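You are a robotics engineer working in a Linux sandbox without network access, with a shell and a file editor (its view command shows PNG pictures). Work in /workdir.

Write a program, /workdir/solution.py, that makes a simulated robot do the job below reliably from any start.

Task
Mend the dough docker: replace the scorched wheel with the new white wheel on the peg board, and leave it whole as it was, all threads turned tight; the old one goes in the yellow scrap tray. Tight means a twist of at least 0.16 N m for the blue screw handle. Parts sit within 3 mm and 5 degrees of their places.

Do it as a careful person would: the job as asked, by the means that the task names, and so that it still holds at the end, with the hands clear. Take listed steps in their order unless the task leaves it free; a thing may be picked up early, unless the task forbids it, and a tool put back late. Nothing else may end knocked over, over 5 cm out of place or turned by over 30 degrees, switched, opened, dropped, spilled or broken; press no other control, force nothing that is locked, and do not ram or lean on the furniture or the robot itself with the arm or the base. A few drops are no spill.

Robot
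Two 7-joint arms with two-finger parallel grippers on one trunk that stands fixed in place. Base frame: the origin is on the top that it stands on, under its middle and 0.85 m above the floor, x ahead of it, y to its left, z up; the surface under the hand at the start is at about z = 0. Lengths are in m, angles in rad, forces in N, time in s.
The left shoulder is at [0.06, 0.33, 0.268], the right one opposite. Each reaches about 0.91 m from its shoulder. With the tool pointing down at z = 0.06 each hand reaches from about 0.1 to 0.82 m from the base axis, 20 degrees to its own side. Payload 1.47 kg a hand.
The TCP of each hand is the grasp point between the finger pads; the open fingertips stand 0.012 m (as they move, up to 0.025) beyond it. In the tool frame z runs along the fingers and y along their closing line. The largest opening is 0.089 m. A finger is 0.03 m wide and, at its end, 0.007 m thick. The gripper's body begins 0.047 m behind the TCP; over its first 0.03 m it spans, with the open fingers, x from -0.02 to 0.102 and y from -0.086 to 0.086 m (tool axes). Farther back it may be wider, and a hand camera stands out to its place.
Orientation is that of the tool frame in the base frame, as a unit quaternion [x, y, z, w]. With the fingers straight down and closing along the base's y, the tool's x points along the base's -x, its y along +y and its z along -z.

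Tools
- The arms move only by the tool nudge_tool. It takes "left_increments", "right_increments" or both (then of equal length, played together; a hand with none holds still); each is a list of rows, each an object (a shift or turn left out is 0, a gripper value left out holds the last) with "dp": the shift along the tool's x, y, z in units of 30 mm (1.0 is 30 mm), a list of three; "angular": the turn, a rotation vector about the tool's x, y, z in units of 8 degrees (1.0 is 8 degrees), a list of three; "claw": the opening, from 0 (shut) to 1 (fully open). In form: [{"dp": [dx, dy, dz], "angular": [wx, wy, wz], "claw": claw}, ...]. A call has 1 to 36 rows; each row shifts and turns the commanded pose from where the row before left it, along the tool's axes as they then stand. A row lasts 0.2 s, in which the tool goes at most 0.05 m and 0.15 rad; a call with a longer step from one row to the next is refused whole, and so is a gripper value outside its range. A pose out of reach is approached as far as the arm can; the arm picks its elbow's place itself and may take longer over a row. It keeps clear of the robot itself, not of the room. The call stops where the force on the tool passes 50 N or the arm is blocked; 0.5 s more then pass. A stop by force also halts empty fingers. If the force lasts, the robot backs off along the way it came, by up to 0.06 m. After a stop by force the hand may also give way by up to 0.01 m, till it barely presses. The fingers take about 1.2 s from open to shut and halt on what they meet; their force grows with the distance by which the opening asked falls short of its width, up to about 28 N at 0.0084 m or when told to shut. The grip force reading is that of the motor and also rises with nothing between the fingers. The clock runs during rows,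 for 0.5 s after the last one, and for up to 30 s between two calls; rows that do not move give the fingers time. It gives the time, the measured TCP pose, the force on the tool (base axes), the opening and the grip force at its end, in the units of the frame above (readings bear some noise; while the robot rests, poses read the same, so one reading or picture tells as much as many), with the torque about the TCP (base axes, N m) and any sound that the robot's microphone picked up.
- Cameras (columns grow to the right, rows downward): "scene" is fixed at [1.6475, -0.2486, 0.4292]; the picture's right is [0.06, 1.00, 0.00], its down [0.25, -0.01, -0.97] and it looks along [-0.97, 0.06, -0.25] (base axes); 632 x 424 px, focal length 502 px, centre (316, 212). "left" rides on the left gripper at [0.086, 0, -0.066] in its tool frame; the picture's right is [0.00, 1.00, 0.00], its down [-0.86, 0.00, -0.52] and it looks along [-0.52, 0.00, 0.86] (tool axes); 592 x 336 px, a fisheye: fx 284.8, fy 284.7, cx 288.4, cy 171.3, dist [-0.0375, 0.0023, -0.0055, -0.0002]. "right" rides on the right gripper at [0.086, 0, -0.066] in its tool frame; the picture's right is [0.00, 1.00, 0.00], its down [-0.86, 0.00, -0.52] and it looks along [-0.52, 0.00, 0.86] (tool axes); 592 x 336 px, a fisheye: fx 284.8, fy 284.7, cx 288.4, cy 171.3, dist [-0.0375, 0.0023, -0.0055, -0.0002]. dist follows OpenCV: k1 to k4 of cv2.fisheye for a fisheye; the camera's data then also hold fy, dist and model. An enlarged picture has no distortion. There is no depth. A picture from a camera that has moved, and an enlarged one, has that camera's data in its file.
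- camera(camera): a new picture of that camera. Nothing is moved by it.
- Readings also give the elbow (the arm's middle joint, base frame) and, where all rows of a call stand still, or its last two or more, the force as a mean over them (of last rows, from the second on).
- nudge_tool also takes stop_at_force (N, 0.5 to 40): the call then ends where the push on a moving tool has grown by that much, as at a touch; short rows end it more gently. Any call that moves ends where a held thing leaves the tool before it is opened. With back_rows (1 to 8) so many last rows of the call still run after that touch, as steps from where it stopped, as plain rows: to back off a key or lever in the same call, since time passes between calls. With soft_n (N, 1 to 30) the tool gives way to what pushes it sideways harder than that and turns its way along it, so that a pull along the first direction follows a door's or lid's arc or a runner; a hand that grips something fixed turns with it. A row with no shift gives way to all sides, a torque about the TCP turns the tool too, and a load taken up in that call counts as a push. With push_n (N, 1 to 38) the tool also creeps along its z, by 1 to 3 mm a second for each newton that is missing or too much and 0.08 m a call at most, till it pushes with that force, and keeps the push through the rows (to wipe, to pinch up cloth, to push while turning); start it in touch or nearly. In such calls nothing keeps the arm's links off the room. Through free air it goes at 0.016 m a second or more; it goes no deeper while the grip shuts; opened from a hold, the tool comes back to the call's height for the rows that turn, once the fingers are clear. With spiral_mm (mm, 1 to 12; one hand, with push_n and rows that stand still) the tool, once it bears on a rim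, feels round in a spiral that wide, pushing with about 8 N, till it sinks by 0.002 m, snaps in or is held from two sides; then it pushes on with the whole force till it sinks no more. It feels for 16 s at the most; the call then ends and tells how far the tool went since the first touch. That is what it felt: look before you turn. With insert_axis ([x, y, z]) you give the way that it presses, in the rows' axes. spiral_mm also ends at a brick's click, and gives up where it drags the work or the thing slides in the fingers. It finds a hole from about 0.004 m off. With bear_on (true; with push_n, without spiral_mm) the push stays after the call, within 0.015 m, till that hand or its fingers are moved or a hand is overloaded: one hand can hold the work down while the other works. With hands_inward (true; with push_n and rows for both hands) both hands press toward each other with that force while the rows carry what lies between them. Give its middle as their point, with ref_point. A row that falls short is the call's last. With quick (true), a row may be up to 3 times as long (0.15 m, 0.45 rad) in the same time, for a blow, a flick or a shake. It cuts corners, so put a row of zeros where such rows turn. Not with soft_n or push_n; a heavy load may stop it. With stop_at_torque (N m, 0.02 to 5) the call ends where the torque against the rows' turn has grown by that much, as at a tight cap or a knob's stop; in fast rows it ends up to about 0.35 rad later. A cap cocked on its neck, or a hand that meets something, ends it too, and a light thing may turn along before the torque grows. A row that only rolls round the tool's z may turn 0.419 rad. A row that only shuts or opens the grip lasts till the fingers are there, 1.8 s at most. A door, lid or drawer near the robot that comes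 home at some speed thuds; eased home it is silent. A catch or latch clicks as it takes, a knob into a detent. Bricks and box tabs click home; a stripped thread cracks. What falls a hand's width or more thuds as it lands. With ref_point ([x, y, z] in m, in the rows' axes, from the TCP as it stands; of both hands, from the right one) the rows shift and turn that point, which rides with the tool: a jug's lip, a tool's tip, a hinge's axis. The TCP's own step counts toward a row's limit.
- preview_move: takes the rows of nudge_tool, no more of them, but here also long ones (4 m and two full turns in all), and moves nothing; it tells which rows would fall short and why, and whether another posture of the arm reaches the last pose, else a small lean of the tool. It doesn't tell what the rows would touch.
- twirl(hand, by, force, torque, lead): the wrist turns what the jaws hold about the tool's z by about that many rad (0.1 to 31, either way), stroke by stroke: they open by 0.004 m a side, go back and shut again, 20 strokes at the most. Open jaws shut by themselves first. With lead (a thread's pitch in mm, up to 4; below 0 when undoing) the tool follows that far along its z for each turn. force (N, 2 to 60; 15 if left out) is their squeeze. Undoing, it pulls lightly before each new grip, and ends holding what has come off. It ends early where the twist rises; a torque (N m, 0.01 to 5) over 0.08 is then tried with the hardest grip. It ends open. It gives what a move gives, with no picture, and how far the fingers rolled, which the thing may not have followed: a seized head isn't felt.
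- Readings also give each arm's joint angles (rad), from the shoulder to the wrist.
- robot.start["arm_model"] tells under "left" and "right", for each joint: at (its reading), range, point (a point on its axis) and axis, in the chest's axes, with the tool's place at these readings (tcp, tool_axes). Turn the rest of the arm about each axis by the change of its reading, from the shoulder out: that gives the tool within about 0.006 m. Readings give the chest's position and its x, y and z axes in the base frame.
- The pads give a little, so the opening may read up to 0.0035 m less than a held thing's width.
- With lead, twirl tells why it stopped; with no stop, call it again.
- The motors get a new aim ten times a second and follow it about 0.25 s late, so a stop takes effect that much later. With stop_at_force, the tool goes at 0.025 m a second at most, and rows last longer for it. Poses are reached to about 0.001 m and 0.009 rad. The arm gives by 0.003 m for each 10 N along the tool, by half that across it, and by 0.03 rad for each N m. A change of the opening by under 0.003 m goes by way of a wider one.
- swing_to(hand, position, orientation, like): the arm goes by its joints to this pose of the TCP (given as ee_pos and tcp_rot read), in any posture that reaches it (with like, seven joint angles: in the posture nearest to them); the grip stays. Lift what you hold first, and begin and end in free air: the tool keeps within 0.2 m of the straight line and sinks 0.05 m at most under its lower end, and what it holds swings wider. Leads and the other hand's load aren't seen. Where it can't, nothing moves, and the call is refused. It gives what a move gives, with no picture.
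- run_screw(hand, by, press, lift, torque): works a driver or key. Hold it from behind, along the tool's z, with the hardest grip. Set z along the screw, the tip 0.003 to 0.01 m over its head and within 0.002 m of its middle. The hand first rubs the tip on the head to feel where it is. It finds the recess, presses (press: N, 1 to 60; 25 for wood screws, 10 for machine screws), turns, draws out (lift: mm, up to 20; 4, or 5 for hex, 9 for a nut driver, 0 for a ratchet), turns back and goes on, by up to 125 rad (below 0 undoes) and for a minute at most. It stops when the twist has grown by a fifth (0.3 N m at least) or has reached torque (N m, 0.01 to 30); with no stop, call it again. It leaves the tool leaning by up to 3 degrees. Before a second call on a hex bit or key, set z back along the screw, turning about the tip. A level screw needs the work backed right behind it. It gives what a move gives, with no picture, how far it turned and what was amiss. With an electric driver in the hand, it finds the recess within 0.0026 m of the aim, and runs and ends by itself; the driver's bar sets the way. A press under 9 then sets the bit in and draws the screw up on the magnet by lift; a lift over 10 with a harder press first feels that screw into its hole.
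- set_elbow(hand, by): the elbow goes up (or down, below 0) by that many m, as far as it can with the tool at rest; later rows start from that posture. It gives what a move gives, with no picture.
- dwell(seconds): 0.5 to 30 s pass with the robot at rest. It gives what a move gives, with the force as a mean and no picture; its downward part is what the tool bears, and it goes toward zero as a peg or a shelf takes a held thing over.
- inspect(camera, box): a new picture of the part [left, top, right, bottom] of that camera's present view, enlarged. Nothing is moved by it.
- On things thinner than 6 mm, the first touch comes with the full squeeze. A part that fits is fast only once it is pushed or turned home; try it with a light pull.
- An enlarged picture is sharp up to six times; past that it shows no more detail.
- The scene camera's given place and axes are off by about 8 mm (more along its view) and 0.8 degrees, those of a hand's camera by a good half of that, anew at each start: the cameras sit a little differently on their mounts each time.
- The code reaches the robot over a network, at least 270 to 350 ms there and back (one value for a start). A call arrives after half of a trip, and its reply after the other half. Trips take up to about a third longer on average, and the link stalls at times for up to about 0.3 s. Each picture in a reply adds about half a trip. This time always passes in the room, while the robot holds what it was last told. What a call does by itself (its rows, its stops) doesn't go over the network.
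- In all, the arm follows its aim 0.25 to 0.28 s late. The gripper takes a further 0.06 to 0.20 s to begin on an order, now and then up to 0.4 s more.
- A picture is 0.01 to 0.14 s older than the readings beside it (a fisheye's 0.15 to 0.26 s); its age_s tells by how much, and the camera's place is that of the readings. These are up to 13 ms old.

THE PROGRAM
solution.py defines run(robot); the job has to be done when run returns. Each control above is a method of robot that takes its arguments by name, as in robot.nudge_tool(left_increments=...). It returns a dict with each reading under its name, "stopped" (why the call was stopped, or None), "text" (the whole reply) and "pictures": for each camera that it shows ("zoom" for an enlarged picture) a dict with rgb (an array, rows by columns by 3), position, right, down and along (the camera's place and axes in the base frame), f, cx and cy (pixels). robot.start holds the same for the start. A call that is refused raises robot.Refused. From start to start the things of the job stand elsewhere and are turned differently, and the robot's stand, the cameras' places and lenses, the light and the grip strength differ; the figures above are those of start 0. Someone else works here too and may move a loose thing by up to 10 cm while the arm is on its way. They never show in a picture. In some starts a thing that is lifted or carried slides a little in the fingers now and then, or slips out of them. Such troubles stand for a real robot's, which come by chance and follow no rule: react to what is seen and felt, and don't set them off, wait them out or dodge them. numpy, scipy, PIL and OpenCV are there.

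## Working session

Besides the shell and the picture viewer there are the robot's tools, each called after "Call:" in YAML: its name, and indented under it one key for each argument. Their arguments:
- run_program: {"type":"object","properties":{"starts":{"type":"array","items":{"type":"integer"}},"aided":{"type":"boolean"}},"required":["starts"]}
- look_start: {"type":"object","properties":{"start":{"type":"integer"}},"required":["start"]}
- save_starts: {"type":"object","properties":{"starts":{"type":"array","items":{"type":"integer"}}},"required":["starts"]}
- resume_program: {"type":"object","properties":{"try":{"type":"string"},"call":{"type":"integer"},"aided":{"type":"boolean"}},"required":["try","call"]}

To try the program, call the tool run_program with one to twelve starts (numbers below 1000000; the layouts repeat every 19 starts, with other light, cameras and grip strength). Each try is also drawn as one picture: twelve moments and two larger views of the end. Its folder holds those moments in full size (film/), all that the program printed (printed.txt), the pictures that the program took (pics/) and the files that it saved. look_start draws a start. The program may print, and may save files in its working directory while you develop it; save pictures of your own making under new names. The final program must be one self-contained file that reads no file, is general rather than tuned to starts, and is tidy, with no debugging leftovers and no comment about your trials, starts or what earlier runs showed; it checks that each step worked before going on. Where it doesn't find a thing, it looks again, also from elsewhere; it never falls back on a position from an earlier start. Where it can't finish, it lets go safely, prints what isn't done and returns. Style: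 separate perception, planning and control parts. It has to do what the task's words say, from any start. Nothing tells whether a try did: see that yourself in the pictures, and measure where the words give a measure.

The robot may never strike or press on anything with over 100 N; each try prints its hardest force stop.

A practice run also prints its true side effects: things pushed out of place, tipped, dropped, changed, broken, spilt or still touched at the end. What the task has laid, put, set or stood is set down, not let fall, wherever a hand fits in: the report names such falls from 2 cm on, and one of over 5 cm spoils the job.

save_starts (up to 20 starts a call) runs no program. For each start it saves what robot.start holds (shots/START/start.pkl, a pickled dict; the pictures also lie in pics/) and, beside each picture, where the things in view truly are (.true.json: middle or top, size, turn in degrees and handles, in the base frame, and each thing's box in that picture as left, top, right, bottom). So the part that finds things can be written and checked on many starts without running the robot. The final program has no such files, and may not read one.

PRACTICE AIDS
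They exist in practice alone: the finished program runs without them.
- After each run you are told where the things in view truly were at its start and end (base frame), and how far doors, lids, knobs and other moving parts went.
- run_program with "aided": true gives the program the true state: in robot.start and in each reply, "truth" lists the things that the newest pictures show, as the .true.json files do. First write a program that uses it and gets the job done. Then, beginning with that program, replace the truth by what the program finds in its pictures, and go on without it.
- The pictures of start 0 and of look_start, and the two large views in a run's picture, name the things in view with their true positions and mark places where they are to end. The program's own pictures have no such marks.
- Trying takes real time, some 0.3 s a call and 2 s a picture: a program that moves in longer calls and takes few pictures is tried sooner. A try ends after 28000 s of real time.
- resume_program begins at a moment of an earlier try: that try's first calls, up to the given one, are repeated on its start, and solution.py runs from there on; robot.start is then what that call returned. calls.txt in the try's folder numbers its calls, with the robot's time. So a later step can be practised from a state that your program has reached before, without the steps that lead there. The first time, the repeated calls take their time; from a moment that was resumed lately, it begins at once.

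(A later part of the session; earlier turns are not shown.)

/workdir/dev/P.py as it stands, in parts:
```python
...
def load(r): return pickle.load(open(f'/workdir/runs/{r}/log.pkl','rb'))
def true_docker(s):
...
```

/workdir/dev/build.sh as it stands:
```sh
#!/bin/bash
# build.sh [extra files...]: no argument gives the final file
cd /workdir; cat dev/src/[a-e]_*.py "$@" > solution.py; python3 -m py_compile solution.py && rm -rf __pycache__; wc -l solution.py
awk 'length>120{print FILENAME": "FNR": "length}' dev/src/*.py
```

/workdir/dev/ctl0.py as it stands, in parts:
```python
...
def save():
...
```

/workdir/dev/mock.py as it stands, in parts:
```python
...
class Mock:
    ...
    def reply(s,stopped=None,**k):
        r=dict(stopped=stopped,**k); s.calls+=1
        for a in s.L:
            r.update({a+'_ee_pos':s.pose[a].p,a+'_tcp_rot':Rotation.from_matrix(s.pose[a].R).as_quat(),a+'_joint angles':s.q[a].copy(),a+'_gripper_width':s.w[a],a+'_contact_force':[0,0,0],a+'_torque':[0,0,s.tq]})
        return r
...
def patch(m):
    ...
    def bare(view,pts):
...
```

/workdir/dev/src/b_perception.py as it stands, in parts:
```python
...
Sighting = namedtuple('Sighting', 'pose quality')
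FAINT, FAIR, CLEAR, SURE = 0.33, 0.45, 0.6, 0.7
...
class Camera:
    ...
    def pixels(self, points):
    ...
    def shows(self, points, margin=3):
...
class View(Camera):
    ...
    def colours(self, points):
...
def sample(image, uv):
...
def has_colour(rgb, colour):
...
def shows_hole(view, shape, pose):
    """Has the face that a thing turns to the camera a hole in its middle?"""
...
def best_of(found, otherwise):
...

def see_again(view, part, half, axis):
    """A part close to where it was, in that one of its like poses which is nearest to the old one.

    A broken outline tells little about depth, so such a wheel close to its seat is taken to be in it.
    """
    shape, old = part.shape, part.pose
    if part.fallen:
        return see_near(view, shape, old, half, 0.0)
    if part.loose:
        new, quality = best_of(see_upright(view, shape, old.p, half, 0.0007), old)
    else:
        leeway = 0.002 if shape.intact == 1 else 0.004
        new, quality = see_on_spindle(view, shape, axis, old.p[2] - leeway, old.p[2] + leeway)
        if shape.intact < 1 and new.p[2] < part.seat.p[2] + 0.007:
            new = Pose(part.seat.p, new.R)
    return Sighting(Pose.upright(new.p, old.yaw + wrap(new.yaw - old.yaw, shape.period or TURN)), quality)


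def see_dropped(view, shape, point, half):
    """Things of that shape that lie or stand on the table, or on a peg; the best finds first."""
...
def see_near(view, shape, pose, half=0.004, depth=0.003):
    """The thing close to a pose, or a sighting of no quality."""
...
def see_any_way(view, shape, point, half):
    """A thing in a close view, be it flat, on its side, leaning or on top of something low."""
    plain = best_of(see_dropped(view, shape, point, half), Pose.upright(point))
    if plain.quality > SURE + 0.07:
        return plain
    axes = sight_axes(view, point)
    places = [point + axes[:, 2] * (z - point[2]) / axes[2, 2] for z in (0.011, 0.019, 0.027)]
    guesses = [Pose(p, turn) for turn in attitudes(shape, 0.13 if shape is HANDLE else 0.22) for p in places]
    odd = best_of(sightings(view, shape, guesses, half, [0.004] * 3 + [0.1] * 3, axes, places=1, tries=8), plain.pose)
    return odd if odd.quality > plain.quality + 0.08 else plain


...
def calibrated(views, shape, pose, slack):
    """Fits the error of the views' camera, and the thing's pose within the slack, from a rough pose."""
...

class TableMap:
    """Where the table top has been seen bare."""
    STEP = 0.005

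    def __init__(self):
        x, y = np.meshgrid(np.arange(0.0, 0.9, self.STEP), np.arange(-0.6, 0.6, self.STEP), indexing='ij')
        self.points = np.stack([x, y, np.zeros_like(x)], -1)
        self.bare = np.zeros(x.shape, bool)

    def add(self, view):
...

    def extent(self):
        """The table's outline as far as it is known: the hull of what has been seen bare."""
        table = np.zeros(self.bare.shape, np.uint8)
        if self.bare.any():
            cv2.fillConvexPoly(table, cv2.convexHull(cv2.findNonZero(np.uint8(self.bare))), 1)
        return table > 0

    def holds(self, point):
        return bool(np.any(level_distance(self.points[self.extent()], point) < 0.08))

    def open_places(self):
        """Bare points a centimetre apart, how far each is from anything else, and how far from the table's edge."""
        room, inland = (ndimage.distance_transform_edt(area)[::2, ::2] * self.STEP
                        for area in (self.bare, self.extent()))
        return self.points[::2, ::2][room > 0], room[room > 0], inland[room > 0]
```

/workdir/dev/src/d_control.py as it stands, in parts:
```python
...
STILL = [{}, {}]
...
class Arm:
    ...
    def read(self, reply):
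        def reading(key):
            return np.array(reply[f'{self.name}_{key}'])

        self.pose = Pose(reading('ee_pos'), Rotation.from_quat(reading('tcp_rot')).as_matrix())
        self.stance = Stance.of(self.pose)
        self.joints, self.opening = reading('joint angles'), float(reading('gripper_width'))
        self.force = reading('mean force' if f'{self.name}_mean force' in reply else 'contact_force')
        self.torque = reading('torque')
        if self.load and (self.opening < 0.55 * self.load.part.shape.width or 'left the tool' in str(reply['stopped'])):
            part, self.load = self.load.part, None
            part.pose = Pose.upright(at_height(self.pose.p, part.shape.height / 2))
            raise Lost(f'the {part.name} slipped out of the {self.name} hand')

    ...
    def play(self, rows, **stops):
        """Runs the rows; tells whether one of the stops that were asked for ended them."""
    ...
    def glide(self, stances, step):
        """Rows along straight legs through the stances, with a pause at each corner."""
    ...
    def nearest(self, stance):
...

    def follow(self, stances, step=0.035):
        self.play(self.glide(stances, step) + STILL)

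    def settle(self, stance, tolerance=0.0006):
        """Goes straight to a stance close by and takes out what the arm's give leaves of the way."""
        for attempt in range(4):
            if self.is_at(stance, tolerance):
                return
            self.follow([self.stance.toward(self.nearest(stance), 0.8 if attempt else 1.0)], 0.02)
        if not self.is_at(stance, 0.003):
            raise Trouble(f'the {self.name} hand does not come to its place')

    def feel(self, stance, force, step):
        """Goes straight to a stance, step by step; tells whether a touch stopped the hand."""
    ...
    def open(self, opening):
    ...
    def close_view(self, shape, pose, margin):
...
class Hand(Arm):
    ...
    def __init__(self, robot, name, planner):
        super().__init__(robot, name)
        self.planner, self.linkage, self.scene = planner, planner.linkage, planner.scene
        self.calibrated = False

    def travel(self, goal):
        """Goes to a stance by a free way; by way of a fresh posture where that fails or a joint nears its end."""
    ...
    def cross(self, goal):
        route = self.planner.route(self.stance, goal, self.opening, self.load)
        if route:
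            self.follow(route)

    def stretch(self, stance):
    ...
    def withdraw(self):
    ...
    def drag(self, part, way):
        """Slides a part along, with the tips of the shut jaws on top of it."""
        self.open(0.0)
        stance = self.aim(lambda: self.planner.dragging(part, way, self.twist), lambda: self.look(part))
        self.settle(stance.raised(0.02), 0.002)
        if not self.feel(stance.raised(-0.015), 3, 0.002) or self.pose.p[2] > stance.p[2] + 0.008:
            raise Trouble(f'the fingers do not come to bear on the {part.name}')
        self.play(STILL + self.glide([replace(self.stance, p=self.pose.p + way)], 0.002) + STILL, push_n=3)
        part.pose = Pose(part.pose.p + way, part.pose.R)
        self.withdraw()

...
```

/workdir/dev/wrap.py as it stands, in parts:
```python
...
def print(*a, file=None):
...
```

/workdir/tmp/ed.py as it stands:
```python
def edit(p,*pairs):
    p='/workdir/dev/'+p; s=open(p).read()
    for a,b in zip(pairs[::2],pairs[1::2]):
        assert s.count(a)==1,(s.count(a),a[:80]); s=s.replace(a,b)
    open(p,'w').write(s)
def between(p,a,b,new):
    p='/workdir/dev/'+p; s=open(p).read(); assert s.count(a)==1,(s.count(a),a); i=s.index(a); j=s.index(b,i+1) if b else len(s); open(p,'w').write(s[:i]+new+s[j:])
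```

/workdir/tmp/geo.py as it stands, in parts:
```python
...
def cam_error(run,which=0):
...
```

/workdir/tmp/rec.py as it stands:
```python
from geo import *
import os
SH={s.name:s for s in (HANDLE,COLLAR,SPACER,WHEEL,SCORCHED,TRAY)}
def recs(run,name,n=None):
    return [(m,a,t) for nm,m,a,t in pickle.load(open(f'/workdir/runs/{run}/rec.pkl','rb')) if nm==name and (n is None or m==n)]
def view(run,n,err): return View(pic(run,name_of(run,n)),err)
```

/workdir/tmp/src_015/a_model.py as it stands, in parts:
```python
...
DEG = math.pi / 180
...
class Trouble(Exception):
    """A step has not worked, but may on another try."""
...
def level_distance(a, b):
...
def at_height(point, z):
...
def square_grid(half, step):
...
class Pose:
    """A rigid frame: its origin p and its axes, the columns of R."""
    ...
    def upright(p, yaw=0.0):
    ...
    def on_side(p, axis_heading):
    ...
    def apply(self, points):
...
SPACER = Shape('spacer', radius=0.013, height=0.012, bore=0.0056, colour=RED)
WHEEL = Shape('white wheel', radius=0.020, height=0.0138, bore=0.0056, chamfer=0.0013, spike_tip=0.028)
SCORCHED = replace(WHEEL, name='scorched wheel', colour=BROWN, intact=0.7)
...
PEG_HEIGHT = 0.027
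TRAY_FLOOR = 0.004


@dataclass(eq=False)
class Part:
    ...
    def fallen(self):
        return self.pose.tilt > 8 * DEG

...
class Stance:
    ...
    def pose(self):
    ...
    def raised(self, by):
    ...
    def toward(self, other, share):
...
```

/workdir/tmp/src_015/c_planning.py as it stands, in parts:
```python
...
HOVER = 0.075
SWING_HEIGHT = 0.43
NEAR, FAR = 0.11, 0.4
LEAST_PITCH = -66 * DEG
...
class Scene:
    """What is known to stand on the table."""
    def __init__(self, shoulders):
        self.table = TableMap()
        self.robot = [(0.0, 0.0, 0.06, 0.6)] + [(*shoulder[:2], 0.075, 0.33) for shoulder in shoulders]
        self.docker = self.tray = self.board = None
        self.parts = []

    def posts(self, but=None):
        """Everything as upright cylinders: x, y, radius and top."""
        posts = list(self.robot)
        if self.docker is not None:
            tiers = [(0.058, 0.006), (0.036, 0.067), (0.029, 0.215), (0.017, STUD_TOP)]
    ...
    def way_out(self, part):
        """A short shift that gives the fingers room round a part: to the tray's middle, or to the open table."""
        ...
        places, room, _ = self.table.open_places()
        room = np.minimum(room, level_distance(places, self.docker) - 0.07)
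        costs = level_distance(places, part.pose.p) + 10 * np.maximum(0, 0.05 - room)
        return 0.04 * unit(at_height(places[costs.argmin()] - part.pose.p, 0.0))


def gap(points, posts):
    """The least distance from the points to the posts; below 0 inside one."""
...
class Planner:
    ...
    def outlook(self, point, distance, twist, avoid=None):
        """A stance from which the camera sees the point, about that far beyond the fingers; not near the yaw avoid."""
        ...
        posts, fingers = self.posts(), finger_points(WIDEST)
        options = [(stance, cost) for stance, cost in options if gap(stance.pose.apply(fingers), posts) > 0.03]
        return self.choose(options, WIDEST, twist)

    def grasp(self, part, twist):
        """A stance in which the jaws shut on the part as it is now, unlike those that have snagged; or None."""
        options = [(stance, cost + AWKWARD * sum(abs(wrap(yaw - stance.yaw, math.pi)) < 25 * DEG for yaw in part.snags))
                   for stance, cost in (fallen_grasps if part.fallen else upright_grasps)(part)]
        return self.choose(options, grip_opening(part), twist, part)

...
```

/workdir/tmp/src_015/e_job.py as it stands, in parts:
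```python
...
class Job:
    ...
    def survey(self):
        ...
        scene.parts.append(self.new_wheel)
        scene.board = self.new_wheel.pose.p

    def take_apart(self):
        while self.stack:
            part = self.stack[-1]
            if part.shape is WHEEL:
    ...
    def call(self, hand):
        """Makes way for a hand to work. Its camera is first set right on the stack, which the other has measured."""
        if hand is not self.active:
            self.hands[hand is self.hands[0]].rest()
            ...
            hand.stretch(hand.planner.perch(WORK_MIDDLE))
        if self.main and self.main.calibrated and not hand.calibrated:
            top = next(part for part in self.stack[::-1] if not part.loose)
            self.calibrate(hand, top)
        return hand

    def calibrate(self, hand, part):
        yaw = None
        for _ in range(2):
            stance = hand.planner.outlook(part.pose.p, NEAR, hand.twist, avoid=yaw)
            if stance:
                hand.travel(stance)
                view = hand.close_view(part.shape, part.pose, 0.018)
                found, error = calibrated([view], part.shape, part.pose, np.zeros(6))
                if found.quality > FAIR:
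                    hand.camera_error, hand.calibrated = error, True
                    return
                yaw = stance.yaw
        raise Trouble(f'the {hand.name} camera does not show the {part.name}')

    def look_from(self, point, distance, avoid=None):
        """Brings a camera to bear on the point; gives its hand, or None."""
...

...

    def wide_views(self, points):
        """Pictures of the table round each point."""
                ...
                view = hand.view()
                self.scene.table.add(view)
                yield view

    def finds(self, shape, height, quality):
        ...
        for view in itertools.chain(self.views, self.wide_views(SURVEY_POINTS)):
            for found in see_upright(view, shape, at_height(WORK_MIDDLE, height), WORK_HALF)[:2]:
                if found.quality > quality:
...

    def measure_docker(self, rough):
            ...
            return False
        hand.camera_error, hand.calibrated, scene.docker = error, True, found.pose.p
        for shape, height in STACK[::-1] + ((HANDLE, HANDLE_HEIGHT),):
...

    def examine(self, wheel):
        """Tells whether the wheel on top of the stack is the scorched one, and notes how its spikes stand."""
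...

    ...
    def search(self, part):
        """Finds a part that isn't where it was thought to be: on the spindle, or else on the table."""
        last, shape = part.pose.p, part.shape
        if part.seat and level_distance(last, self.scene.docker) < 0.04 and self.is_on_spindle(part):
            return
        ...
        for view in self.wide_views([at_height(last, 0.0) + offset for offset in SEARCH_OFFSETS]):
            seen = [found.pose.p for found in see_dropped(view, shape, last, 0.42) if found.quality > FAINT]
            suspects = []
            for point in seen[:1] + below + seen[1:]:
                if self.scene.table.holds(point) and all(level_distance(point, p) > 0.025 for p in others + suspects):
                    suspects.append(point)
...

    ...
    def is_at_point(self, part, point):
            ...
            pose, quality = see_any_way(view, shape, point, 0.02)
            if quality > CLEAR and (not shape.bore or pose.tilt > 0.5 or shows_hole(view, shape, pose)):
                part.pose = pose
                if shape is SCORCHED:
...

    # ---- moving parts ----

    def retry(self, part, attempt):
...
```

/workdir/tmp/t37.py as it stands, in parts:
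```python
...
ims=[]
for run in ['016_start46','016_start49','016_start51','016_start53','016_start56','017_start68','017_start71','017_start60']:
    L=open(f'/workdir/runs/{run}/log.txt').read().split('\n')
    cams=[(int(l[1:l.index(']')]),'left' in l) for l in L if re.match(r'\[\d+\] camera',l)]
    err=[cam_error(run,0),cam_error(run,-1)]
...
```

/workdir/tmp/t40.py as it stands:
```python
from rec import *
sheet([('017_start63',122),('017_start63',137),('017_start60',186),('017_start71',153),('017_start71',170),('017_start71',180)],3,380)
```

```bash
cd /workdir/tmp; rm -rf src_017; cp -r ../dev/src src_017; cat > e.py <<'E'
from ed import *
# ---- model
edit('src/a_model.py',
"""TRAY_FLOOR = 0.004
""","""TRAY_FLOOR = 0.004
LEVEL = 8 * DEG
""",
"return self.pose.tilt > 8 * DEG","return self.pose.tilt > LEVEL")
# ---- perception
edit('src/b_perception.py',
"""def see_again(view, part, half, axis):""",
'''def see_propped(view, shape, point, half):
    """A wheel with a broken outline that doesn't lie flat, by a patch of its colour and size; the nearest first.

    How it leans stays unknown, so it is given the tallest pose that it can have.
    """
    step, face = 0.002, math.pi * shape.radius ** 2
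    points = at_height(point, shape.radius) + square_grid(half + 2 * shape.reach, step)
    coloured = view.shows(points) & has_colour(view.colours(points), shape.colour)
    labels, count = ndimage.label(ndimage.binary_opening(coloured.reshape(math.isqrt(len(points)), -1), iterations=2))
    patches = [points[labels.ravel() == k + 1] for k in range(count)]
    middles = [patch.mean(0) for patch in patches if 0.5 < len(patch) * step ** 2 / face < 1.7
               and level_distance(patch, patch.mean(0)).max() < 1.2 * shape.reach]
    return [Sighting(Pose.on_side(at_height(middle, shape.reach), 0.0), SURE)
            for middle in sorted(middles, key=lambda middle: level_distance(middle, point))]


def see_again(view, part, half, axis):''',
"""    if part.fallen:
        return see_near(view, shape, old, half, 0.0)
""","""    if part.fallen and shape.intact < 1:
        return best_of(see_propped(view, shape, old.p, half), old)
    if part.fallen:
        return see_near(view, shape, old, half, 0.0)
""",
"""    return odd if odd.quality > plain.quality + 0.08 else plain
""","""    best = odd if odd.quality > plain.quality + 0.08 else plain
    if shape.intact < 1 and (best.quality < CLEAR or best.pose.tilt > LEVEL):
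        return best_of(see_propped(view, shape, point, half), plain.pose)
    return best
""")
between('src/b_perception.py',"    def extent(self):",None,'''    def extent(self):
        """The table's outline as far as it is known: the hull of what has been seen bare."""
        return hull(self.bare)

    def holds(self, point):
        return bool(np.any(level_distance(self.points[self.extent()], point) < 0.08))

    def distances(self, area):
        """How far each point is from what lies outside the area."""
        return ndimage.distance_transform_edt(area) * self.STEP

    def open_places(self):
        """Bare points a centimetre apart, how far each is from anything else, and how far from the table's edge."""
        room, inland = (self.distances(area)[::2, ::2] for area in (self.bare, self.extent()))
        return self.points[::2, ::2][room > 0], room[room > 0], inland[room > 0]

    def wide_things(self, known):
        """Discs (x, y, radius) over the wide patches of the table that aren't bare, but for those amid known places."""
        amid = hull(np.any([level_distance(self.points, place) < 0.08 for place in known], axis=0))
        depth = self.distances(~self.bare & ~amid)
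        wide = ((depth > 0.03) & (self.distances(~self.extent()) < 0.025))[::4, ::4]
        return np.column_stack([self.points[::4, ::4][wide][:, :2], depth[::4, ::4][wide]])

    def is_on_large_thing(self, point):
        patches, distances = ndimage.label(~self.bare)[0], level_distance(self.points, point)
        return bool(np.any(~self.bare & np.isin(patches, patches[distances < 0.01]) & (distances > 0.07)))
''')
edit('src/b_perception.py',
'''class TableMap:
''','''def hull(area):
    filled = np.zeros(area.shape, np.uint8)
    if area.any():
        cv2.fillConvexPoly(filled, cv2.convexHull(cv2.findNonZero(np.uint8(area))), 1)
    return filled > 0


class TableMap:
''')
# ---- planning
edit('src/c_planning.py',
"""SWING_HEIGHT = 0.43
""","""SWING_HEIGHT, CLUTTER_HEIGHT = 0.43, 0.3
""",
"""        self.parts = []

    def posts(self, but=None):
        \"\"\"Everything as upright cylinders: x, y, radius and top.\"\"\"
        posts = list(self.robot)
""","""        self.parts, self.clutter = [], []

    def fixtures(self):
        return [place for place in (self.docker, self.board, self.tray and self.tray.p) if place is not None]

    def map_clutter(self):
        \"\"\"Takes any wide thing outside the working area to be tall, since its height isn't known.\"\"\"
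        self.clutter = [(*disc, CLUTTER_HEIGHT) for disc in self.table.wide_things(self.robot + self.fixtures())]

    def is_look_alike(self, shape, point):
        \"\"\"Has some other thing been at that point all along, which could pass for a ring that doesn't lie flat?\"\"\"
        if shape is SCORCHED and level_distance(point, self.board) < 0.05:
            return True
        return level_distance(np.array(self.fixtures()), point).min() > 0.1 and self.table.is_on_large_thing(point)

    def posts(self, but=None):
        \"\"\"Everything as upright cylinders: x, y, radius and top.\"\"\"
        posts = self.robot + self.clutter
""",
"""        room = np.minimum(room, level_distance(places, self.docker) - 0.07)
""","""        room = np.min([room] + [level_distance(places, fixture) - 0.07 for fixture in self.fixtures()], axis=0)
""",
"""        options = [(stance, cost) for stance, cost in options if gap(stance.pose.apply(fingers), posts) > 0.03]
""","""        lowest = CLUTTER_HEIGHT + 0.04 if distance > NEAR else 0.0
        options = [(stance, cost) for stance, cost in options
                   if stance.p[2] > lowest and gap(stance.pose.apply(fingers), posts) > 0.03]
""",
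"""        \"\"\"A stance in which the jaws shut on the part as it is now, unlike those that have snagged; or None.\"\"\"
""","""        \"\"\"A stance in which the jaws shut on the part as it is now, unlike those that have snagged; or None.\"\"\"
        if part.fallen and part.shape is SCORCHED:
            return None
""")
# ---- control
edit('src/d_control.py',
"""        self.torque = reading('torque')
""","""        self.torque = reading('torque')
        self.hindered = np.linalg.norm(self.force) > 12 or 'leant on' in reply['text']
""",
"""    def follow(self, stances, step=0.035):
        self.play(self.glide(stances, step) + STILL)
""","""    def follow(self, stances, step):
        self.play(self.glide(stances, step) + STILL)

    def fly(self, stances, step):
        \"\"\"Follows the stances through what should be free air.\"\"\"
        self.follow(stances, step)
        if self.hindered:
            raise Trouble(f'the {self.name} arm has met something')
""",
"self.follow([self.stance.toward(self.nearest(stance), 0.8 if attempt else 1.0)], 0.02)","self.fly([self.stance.toward(self.nearest(stance), 0.8 if attempt else 1.0)], 0.02)",
"            self.follow(route)\n","            self.fly(route, 0.035)\n",
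"""        self.calibrated = False
""","",
"""        if not self.feel(stance.raised(-0.015), 3, 0.002) or self.pose.p[2] > stance.p[2] + 0.008:
""","""        touched = self.feel(stance.raised(-0.04 if part.fallen else -0.015), 3, 0.002)
        if not touched or self.pose.p[2] > stance.p[2] + 0.012:
""")
# ---- job
edit('src/e_job.py',
"""        scene.board = self.new_wheel.pose.p

""","""        scene.board = self.new_wheel.pose.p
        scene.map_clutter()
        self.calibrate(self.second, self.stack[-1])

""",
"""        \"\"\"Makes way for a hand to work. Its camera is first set right on the stack, which the other has measured.\"\"\"
""","""        \"\"\"Makes way for a hand to work.\"\"\"
""",
"""        if self.main and self.main.calibrated and not hand.calibrated:
            top = next(part for part in self.stack[::-1] if not part.loose)
            self.calibrate(hand, top)
""","",
"""                self.scene.table.add(view)
""","""                self.scene.table.add(view)
                self.scene.map_clutter()
""",
"hand.camera_error, hand.calibrated, scene.docker = error, True, found.pose.p","hand.camera_error, scene.docker = error, found.pose.p",
"level_distance(last, self.scene.docker) < 0.04 and","level_distance(last, self.scene.docker) < 0.1 and",
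"""            seen = [found.pose.p for found in see_dropped(view, shape, last, 0.42) if found.quality > FAINT]
""","""            seen = [found.pose.p for found in see_dropped(view, shape, last, 0.42) if found.quality > FAINT]
            if shape is SCORCHED:
                seen += [found.pose.p for found in see_propped(view, shape, last, 0.36)]
""",
"""            if quality > CLEAR and (not shape.bore or pose.tilt > 0.5 or shows_hole(view, shape, pose)):
""","""            if quality > CLEAR and self.is_credible(view, shape, pose):
""",
"""    # ---- moving parts ----
""","""    def is_credible(self, view, shape, pose):
        if not shape.bore:
            return True
        return not self.scene.is_look_alike(shape, pose.p) if pose.tilt > 0.5 else shows_hole(view, shape, pose)

    # ---- moving parts ----
""")
between('src/e_job.py',"    def calibrate(self, hand, part):","    def look_from(",'''    def calibrate(self, hand, part):
        """Fits the error of a hand's camera to a part that the other hand has measured."""
        yaw = None
        for _ in range(3):
            stance = hand.planner.outlook(part.pose.p, NEAR, self.call(hand).twist, avoid=yaw)
            if stance:
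                hand.travel(stance)
                view, yaw = hand.close_view(part.shape, part.pose, 0.018), stance.yaw
                found, error = calibrated([view], part.shape, part.pose, np.zeros(6))
                if found.quality > FAIR:
                    hand.camera_error = error
                    return
        print(f'The {hand.name} camera is taken as it is given.')

''')
E
python3 e.py && cd .. && dev/build.sh && sed -i "s/r=dict(stopped=stopped,\*\*k)/r=dict(stopped=stopped,text='',**k)/" dev/mock.py && python3 -c "
import pickle; s=pickle.load(open('shots/0/start.pkl','rb')); print(list(s))"
```

```text
1935 solution.py
['stopped', 'text', 'clock', 'left_ee_pos', 'left_tcp_rot', 'left_contact_force', 'left_torque', 'left_gripper_width', 'left_finger_force', 'left_joint angles', 'left_elbow', 'right_ee_pos', 'right_tcp_rot', 'right_contact_force', 'right_torque', 'right_gripper_width', 'right_finger_force', 'right_joint angles', 'right_elbow', 'chest position', 'chest axes', 'pictures', 'arm_model']
```

```bash
cd /workdir/tmp; cat > e.py <<'E'
from ed import *
between('src/e_job.py',"    def calibrate(self, hand, part):","    def wide_views(",'''    def look_from(self, point, distance, avoid=None, hands=None):
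        """Brings the camera of one of the hands to bear on the point; gives that hand, or None."""
        for hand in hands or sorted(self.hands, key=lambda hand: hand is not self.active):
            stance = hand.planner.outlook(point, distance, hand.twist, avoid)
            if stance:
                try:
                    self.call(hand).travel(stance)
                    return hand
                except Lost:
                    raise
                except Trouble as trouble:
                    print(f'Looking from elsewhere: {trouble}.')
                    self.active.withdraw()
        return None

    def looks(self, point, distance, hands=None):
        """Brings a camera to bear on the point from one side, then from another; gives its hand each time."""
        hand = None
        for _ in range(2):
            hand = self.look_from(point, distance, hand and hand.stance.yaw, hands)
            if not hand:
                return
            yield hand

''')
edit('src/e_job.py',
"    def examine(self, wheel):",
'''    def calibrate(self, hand, part):
        """Fits the error of a hand's camera to a part that the other hand has measured."""
        for _ in self.looks(part.pose.p, NEAR, [hand]):
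            view = hand.close_view(part.shape, part.pose, 0.018)
            found, error = calibrated([view], part.shape, part.pose, np.zeros(6))
            if found.quality > FAIR:
                hand.camera_error = error
                return
        print(f'The {hand.name} camera is taken as it is given.')

    def examine(self, wheel):''',
"""                seen += [found.pose.p for found in see_propped(view, shape, last, 0.36)]
""","""                seen[1:1] = [found.pose.p for found in see_propped(view, shape, last, 0.36)
                             if not self.scene.is_look_alike(shape, found.pose.p)]
""")
E
python3 e.py && cd .. && dev/build.sh && cd tmp && cat > t42.py <<'E'
from rec import *
import re
from PIL import Image
ims=[]
maps={}
for run in ['016_start%d'%k for k in (46,49,50,51,52,53,54,55,56,57,58,59)]+['017_start68','017_start71','017_start64','017_start63']:
    L=open(f'/workdir/runs/{run}/log.txt').read().split('\n')
    cams=[(int(l[1:l.index(']')]),'left' in l) for l in L if re.match(r'\[\d+\] camera',l)]
    err=[cam_error(run,0),cam_error(run,-1)]
    S=Scene([np.array([.06,.33,.268]),np.array([.06,-.33,.268])]); T=S.table; use=cams[:2]
    n0=int(run[-2:]); S.docker=true_docker(n0); S.tray=Pose.upright(S.docker+[.134,-.149,0],135*DEG)
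    S.board=np.array([[float(x) for x in re.search(r'white wheel q \S+ p (\S+) (\S+) (\S+)',l).groups()] for l in L if 'see_upright' in l and 'white wheel' in l][0])
    if run[:3]=='017' and n0!=63: use=use+[c for c in cams if not c[1]][:1]
    for n,left in use:
        v=view(run,n,err[not left]); T.add(v)
    S.map_clutter(); maps[run]=T.bare.copy()
    v=view(run,use[-1][0] if run[:3]=='017' else use[0][0],err[not use[-1][1]])
    im=np.clip(sample(v.rgb,v.pixels(T.points))*1.3,0,255)*v.shows(T.points)[...,None]
    im[T.bare]=im[T.bare]*0.7+[0,60,0]
    c=np.zeros(T.bare.shape,bool)
    for x,y,r,_ in S.clutter: c|=level_distance(T.points,[x,y])<r
    im[c]=im[c]*0.6+[100,0,0]
    if n0==63: print([S.is_look_alike(SPACER,np.array(p)) for p in ([.3596,-.2488,0],[.3553,-.27,0],[.4,-.1,0])])
    print(len(S.clutter),end=' ')
    ims.append(cv2.resize(im[::-1,::-1].astype(np.uint8),None,fx=1.5,fy=1.5,interpolation=cv2.INTER_NEAREST))
pickle.dump(maps,open('maps.pkl','wb'))
Image.fromarray(np.vstack([np.hstack(ims[i:i+4]) for i in (0,4,8,12)])).save('a.png')
E
python3 t42.py
```

```text
1932 solution.py
145 131 180 108 144 86 120 183 175 201 166 175 146 236 172 [False, True, False]
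182 
```

View /workdir/tmp/a.png

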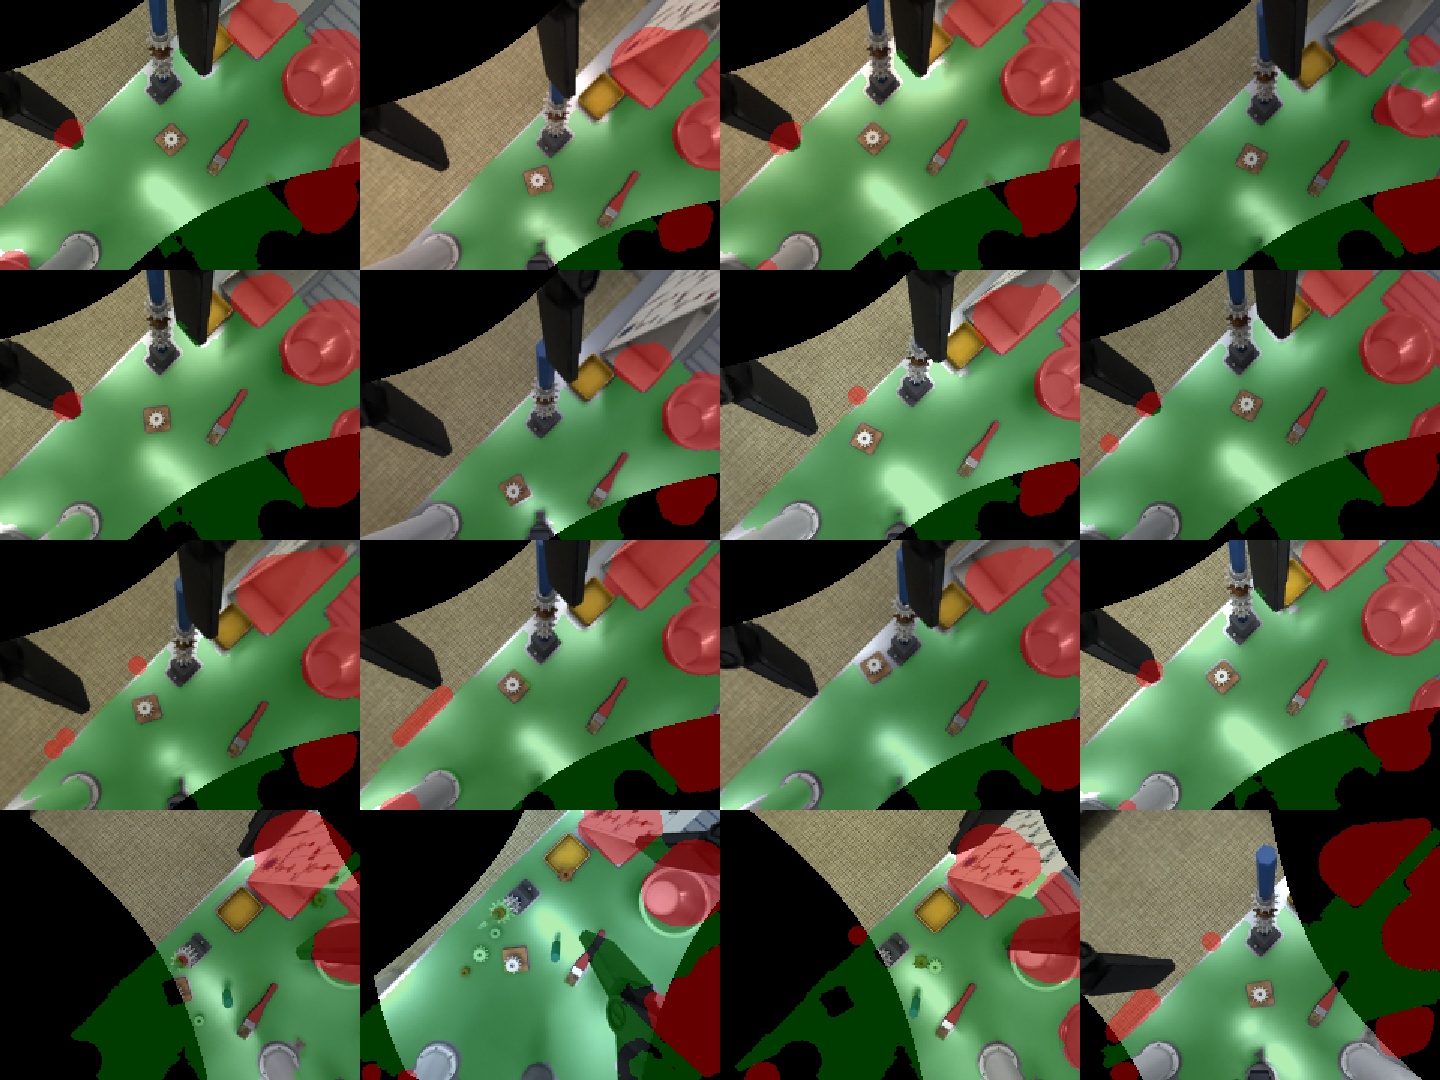

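```bash
cd /workdir/tmp; cat > e.py <<'E'
from ed import *
between('src/b_perception.py',"        depth = self.distances(~self.bare & ~amid)","    def is_on_large_thing",'''        covered = ~self.bare & ~amid
        cores = self.distances(covered & self.extent()) > 0.025
        radii = (self.distances(covered) * (self.distances(~cores) < 0.05))[::6, ::6]
        return np.column_stack([self.points[::6, ::6][radii > 0.025][:, :2], radii[radii > 0.025]])

''')
edit('src/b_perception.py',"patches[distances < 0.01]","patches[distances < 0.02]")
E
python3 e.py; python3 t42.py
```

```text
66 65 82 53 67 43 58 82 74 96 79 79 73 112 84 [False, True, False]
81 
```

View /workdir/tmp/a.png

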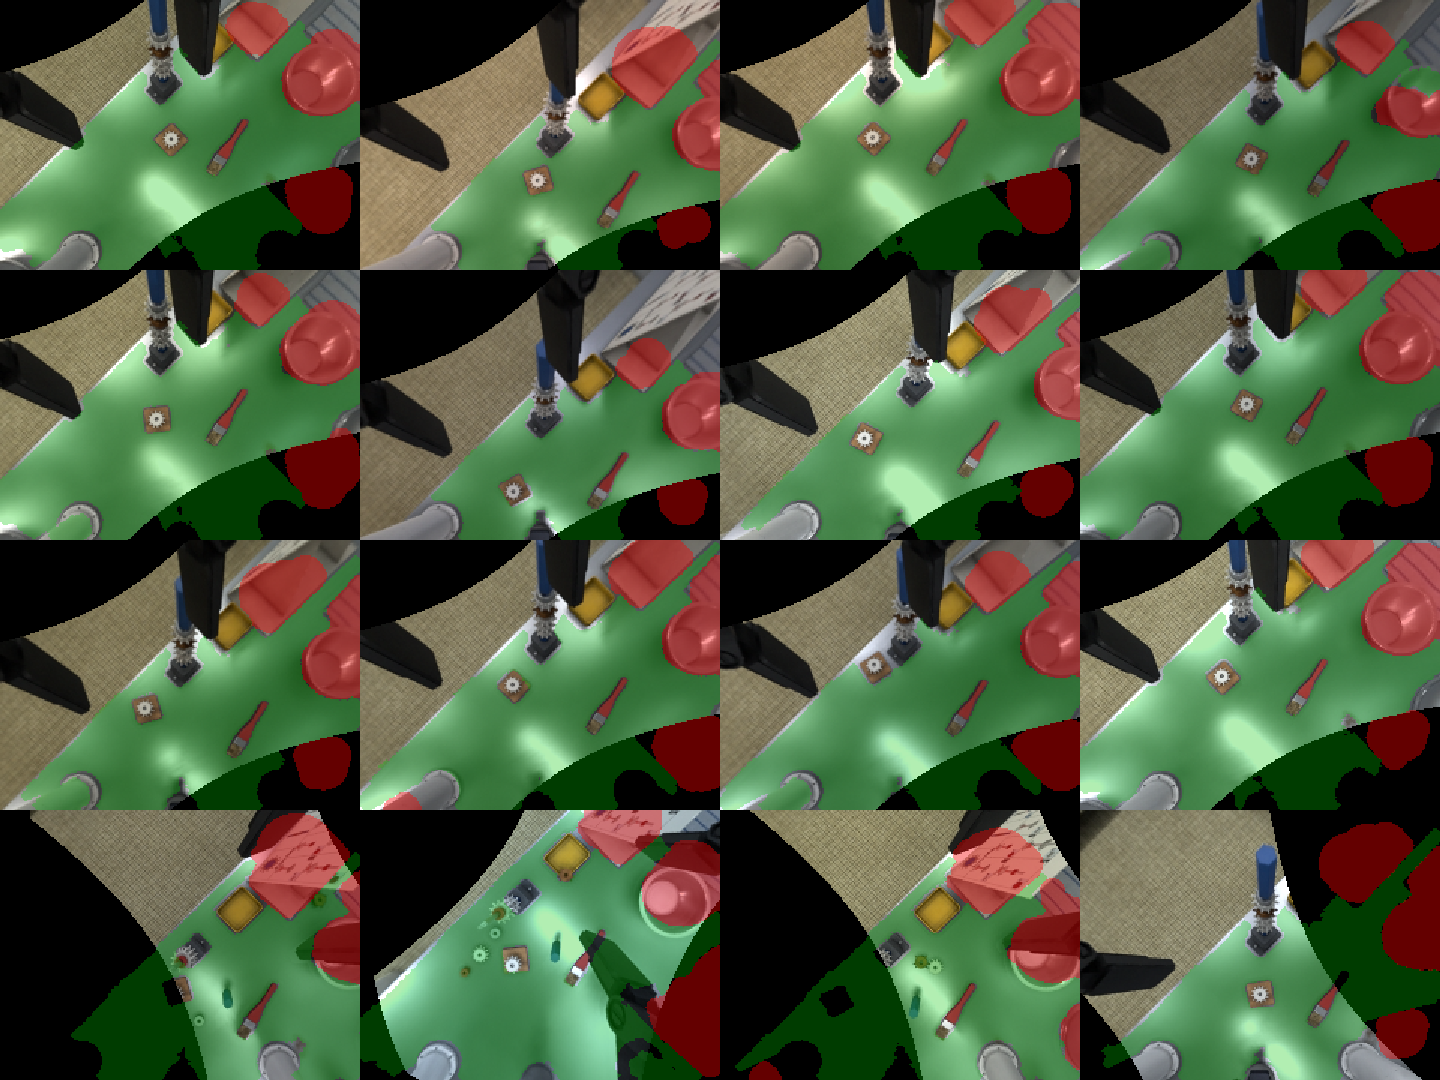

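```bash
cd /workdir; grep -h -H see_any_way runs/01*/log.txt runs/00*/log.txt 2>/dev/null | grep -v -E "ttilt (0|180)$" | sed -E 's/runs.//; s/.log.txt: +see_any_way [0-9.]+s//' | cut -c1-140; cat tmp/t35.py | head -30
```

```text
011_start28 handle q 0.91 p 0.2155 -0.0330 0.0128 tilt 90.0 yaw -148 err -0.5 -1.0 -0.2 yaw 0 ttilt 90
011_start30 handle q 0.83 p 0.4630 -0.1914 0.0129 tilt 90.0 yaw -143 err 0.0 -0.4 -0.1 yaw -0 ttilt 90
011_start30 handle q 0.89 p 0.3822 -0.2291 0.0125 tilt 90.0 yaw 130 err -0.8 -0.1 -0.5 yaw 0 ttilt 90
011_start33 handle q 0.89 p 0.2243 -0.0265 0.0127 tilt 90.0 yaw 98 err 0.3 -0.5 -0.3 yaw 0 ttilt 90
011_start33 handle q 0.90 p 0.4232 0.0294 0.0192 tilt 80.3 yaw -2 err 0.2 -0.6 -0.8 yaw 19 ttilt 100
011_start33 handle q 0.86 p 0.4360 -0.0636 0.0133 tilt 90.0 yaw 153 err 0.0 -1.6 0.3 yaw 1 ttilt 90
011_start35 handle q 0.94 p 0.1911 -0.0457 0.0126 tilt 90.0 yaw -94 err -0.9 -0.7 -0.4 yaw -0 ttilt 90
011_start35 handle q 0.92 p 0.2836 -0.1212 0.0130 tilt 90.0 yaw 90 err -0.4 -0.2 0.0 yaw -0 ttilt 90
011_start35 handle q 0.89 p 0.2856 -0.1127 0.0123 tilt 90.0 yaw 158 err -0.4 -0.7 -0.7 yaw -0 ttilt 90
011_start36 handle q 0.90 p 0.5110 0.1105 0.0125 tilt 90.0 yaw -102 err -0.0 -0.5 -0.5 yaw 0 ttilt 90
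011_start36 handle q 0.92 p 0.3505 0.3503 0.0128 tilt 90.0 yaw -142 err 0.5 -0.7 -0.2 yaw -0 ttilt 90
011_start36 handle q 0.90 p 0.3192 0.3279 0.0129 tilt 90.0 yaw -156 err 0.2 -0.1 -0.1 yaw -0 ttilt 90
011_start37 handle q 0.92 p 0.2982 -0.0139 0.0125 tilt 90.0 yaw 176 err -0.8 -0.9 -0.5 yaw -0 ttilt 90
011_start37 handle q 0.90 p 0.2943 -0.0789 0.0125 tilt 90.0 yaw 100 err 0.3 -0.9 -0.5 yaw -0 ttilt 90
011_start37 handle q 0.90 p 0.2060 -0.1167 0.0124 tilt 90.0 yaw 137 err -0.0 -0.7 -0.6 yaw 0 ttilt 90
011_start37 handle q 0.92 p 0.2613 -0.1151 0.0125 tilt 90.0 yaw 107 err 0.3 -1.1 -0.5 yaw -0 ttilt 90
014_start42 collar q 0.90 p 0.5021 0.1521 0.0040 tilt 0.0 yaw 0 
014_start45 white wheel q 0.87 p 0.4273 -0.1587 0.0070 tilt 0.0 yaw 14 
014_start46 scorched wheel q 0.74 p 0.7240 -0.0833 0.0114 tilt 0.0 yaw 7 
014_start49 scorched wheel q 0.54 p 0.5815 -0.2080 0.0144 tilt 0.0 yaw 13 
014_start49 scorched wheel q 0.62 p 0.5776 -0.2114 0.0142 tilt 0.0 yaw 13 
014_start50 white wheel q 0.18 p 0.5716 0.0406 0.0147 tilt 53.4 yaw 71 
014_start50 white wheel q 0.00 p 0.5483 -0.2383 0.0068 tilt 0.0 yaw 0 
014_start50 white wheel q 0.10 p 0.5917 0.0079 0.0184 tilt 84.6 yaw -19 
014_start50 white wheel q 0.26 p 0.5018 -0.1816 0.0250 tilt 65.5 yaw -107 
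014_start50 white wheel q 0.09 p 0.6033 -0.2195 0.0154 tilt 90.0 yaw 115 
014_start50 white wheel q 0.24 p 0.4949 -0.1920 0.0125 tilt 76.6 yaw -85 
014_start50 white wheel q 0.20 p 0.4914 -0.2006 0.0228 tilt 85.6 yaw -49 
016_start51 collar q 0.81 p 0.2539 -0.0026 0.0062 tilt 0.0 yaw 0 
016_start53 collar q 0.85 p 0.3478 -0.1528 0.0064 tilt 0.0 yaw 0 
016_start56 collar q 0.86 p 0.3854 -0.1328 0.0060 tilt 0.0 yaw 0 
017_start60 scorched wheel q 0.00 p 0.5618 -0.1269 0.0069 tilt 0.0 yaw 0 err 39.8 -12.9 -17.1 yaw -0 ttilt 90
017_start61 handle q 0.88 p 0.5238 -0.0159 0.0129 tilt 90.0 yaw -105 err -0.2 1.1 -0.1 yaw -0 ttilt 90
017_start61 handle q 0.89 p 0.4778 -0.0353 0.0119 tilt 89.7 yaw -33 err -0.2 0.7 -1.1 yaw 0 ttilt 90
017_start69 handle q 0.95 p 0.3634 0.0231 0.0127 tilt 90.0 yaw 108 err 0.4 1.1 -0.3 yaw 1 ttilt 90
017_start70 handle q 0.84 p 0.5041 -0.2569 0.0121 tilt 90.0 yaw -161 err -0.9 1.1 -0.9 yaw 0 ttilt 90
017_start71 scorched wheel q 0.61 p 0.6907 -0.0669 0.0066 tilt 78.1 yaw -155 err -8.3 19.1 -15.4 yaw -10 ttilt 45
017_start71 scorched wheel q 0.54 p 0.6903 -0.0705 0.0083 tilt 89.8 yaw -135 err -8.7 15.5 -13.7 yaw 10 ttilt 45
import sys
from rec import *
G={}
for f in sorted(glob.glob('../dev/src/[a-b]_*.py')): exec(compile(open(f).read(),f,'exec'),G)
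globals().update({k:v for k,v in G.items() if not k.startswith('__')})
for run in sorted(os.listdir('/workdir/runs')):
  if run[:3]!=sys.argv[1]: continue
  old=[l for l in open(f'/workdir/runs/{run}/log.txt') if 'calibrated' in l and 'scorched' in l]
  for (nm,n,a,t),o in zip([r for r in pickle.load(open(f'/workdir/runs/{run}/rec.pkl','rb')) if r[0]=='calibrated' and r[2][1]!='handle'],old):
    views=[View(pic(run,name_of(run,n)),np.zeros(6))]
    t0=time.time()
    f,e=G['calibrated'](views,SCORCHED,Pose(*a[2]),np.zeros(6))
    print(run[-2:],f'{time.time()-t0:.0f}s',f'q {f.quality:.2f}',np.round(e[:3]*1e3,1),'| old',o.split(' q ')[1][:4],o.split('cam')[1].split()[:3])
```

```bash
cd /workdir/tmp; cat > e.py <<'E'
from ed import *
between('src/e_job.py',"    def is_credible(self, view, shape, pose):","    # ---- moving parts",'''    def is_credible(self, view, shape, pose):
        """A ring has to show its hole; one on its rim has to be where nothing else could pass for it."""
        if shape.bore and pose.tilt > 75 * DEG:
            return not self.scene.is_look_alike(shape, pose.p)
        return not shape.bore or shows_hole(view, shape, pose)

''')
edit('src/c_planning.py',"which could pass for a ring that doesn't lie flat?","which could pass for a ring on its rim?")
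edit('mock.py',"        return b\n","""        rel=g-m.d[:2]; al=rel@[.707,-.707]; ac=rel@[.707,.707]
        b&=~((al>0.29)&(al<0.7)&(ac>-0.17)&(ac<0.04))&(np.linalg.norm(rel-[0,-.467],axis=-1)>0.125)&~((al>0.42)&(ac<-0.2)&(ac>-0.45))
        return b
    P.see_propped=lambda *a:[]
""")
E
python3 e.py; cd ../dev; export OMP_NUM_THREADS=1; (python3 mock.py 0 10 0 > ../tmp/m1.txt &  python3 mock.py 10 19 0 > ../tmp/m2.txt; wait); cat ../tmp/m1.txt ../tmp/m2.txt
```

```text
0 0 sim 526 calls 201 pics 50 swings 11 short 0.00 cpu 37 [] ['The docker is mended.']
1 1 sim 525 calls 201 pics 50 swings 11 short 0.00 cpu 40 [] ['The docker is mended.']
2 2 sim 529 calls 201 pics 50 swings 11 short 0.00 cpu 47 [] ['The docker is mended.']
3 3 sim 525 calls 201 pics 50 swings 11 short 0.00 cpu 45 [] ['The docker is mended.']
4 4 sim 529 calls 201 pics 50 swings 11 short 0.00 cpu 45 [] ['The docker is mended.']
5 5 sim 524 calls 201 pics 50 swings 11 short 0.00 cpu 41 [] ['The docker is mended.']
6 6 sim 527 calls 202 pics 50 swings 11 short 0.00 cpu 37 [] ['The docker is mended.']
7 7 sim 527 calls 202 pics 51 swings 11 short 0.00 cpu 41 [] ['The docker is mended.']
8 8 sim 528 calls 201 pics 50 swings 11 short 0.01 cpu 52 [] ['The docker is mended.']
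9 9 sim 535 calls 207 pics 50 swings 11 short 0.00 cpu 34 [] ['The docker is mended.']
10 10 sim 527 calls 201 pics 50 swings 11 short 0.01 cpu 50 [] ['The docker is mended.']
11 11 sim 523 calls 201 pics 50 swings 11 short 0.00 cpu 30 [] ['The docker is mended.']
12 12 sim 528 calls 201 pics 50 swings 11 short 0.00 cpu 47 [] ['The docker is mended.']
13 13 sim 526 calls 201 pics 50 swings 11 short 0.00 cpu 40 [] ['The docker is mended.']
14 14 sim 527 calls 201 pics 50 swings 11 short 0.01 cpu 46 [] ['The docker is mended.']
15 15 sim 521 calls 201 pics 50 swings 11 short 0.00 cpu 37 [] ['The docker is mended.']
16 16 sim 523 calls 201 pics 50 swings 11 short 0.00 cpu 35 [] ['The docker is mended.']
17 17 sim 527 calls 201 pics 50 swings 11 short 0.00 cpu 48 [] ['The docker is mended.']
18 18 sim 521 calls 201 pics 50 swings 11 short 0.00 cpu 43 [] ['The docker is mended.']
```

```bash
cd /workdir; dev/build.sh dev/wrap.py dev/inject.py; rm -rf tmp/src_018; cp -r dev/src tmp/src_018; cd dev; export OMP_NUM_THREADS=1; nohup python3 -u mock.py 100 136 0.02 > ../tmp/m1.txt 2>&1 &
sleep 1
```

```text
2053 solution.py
```

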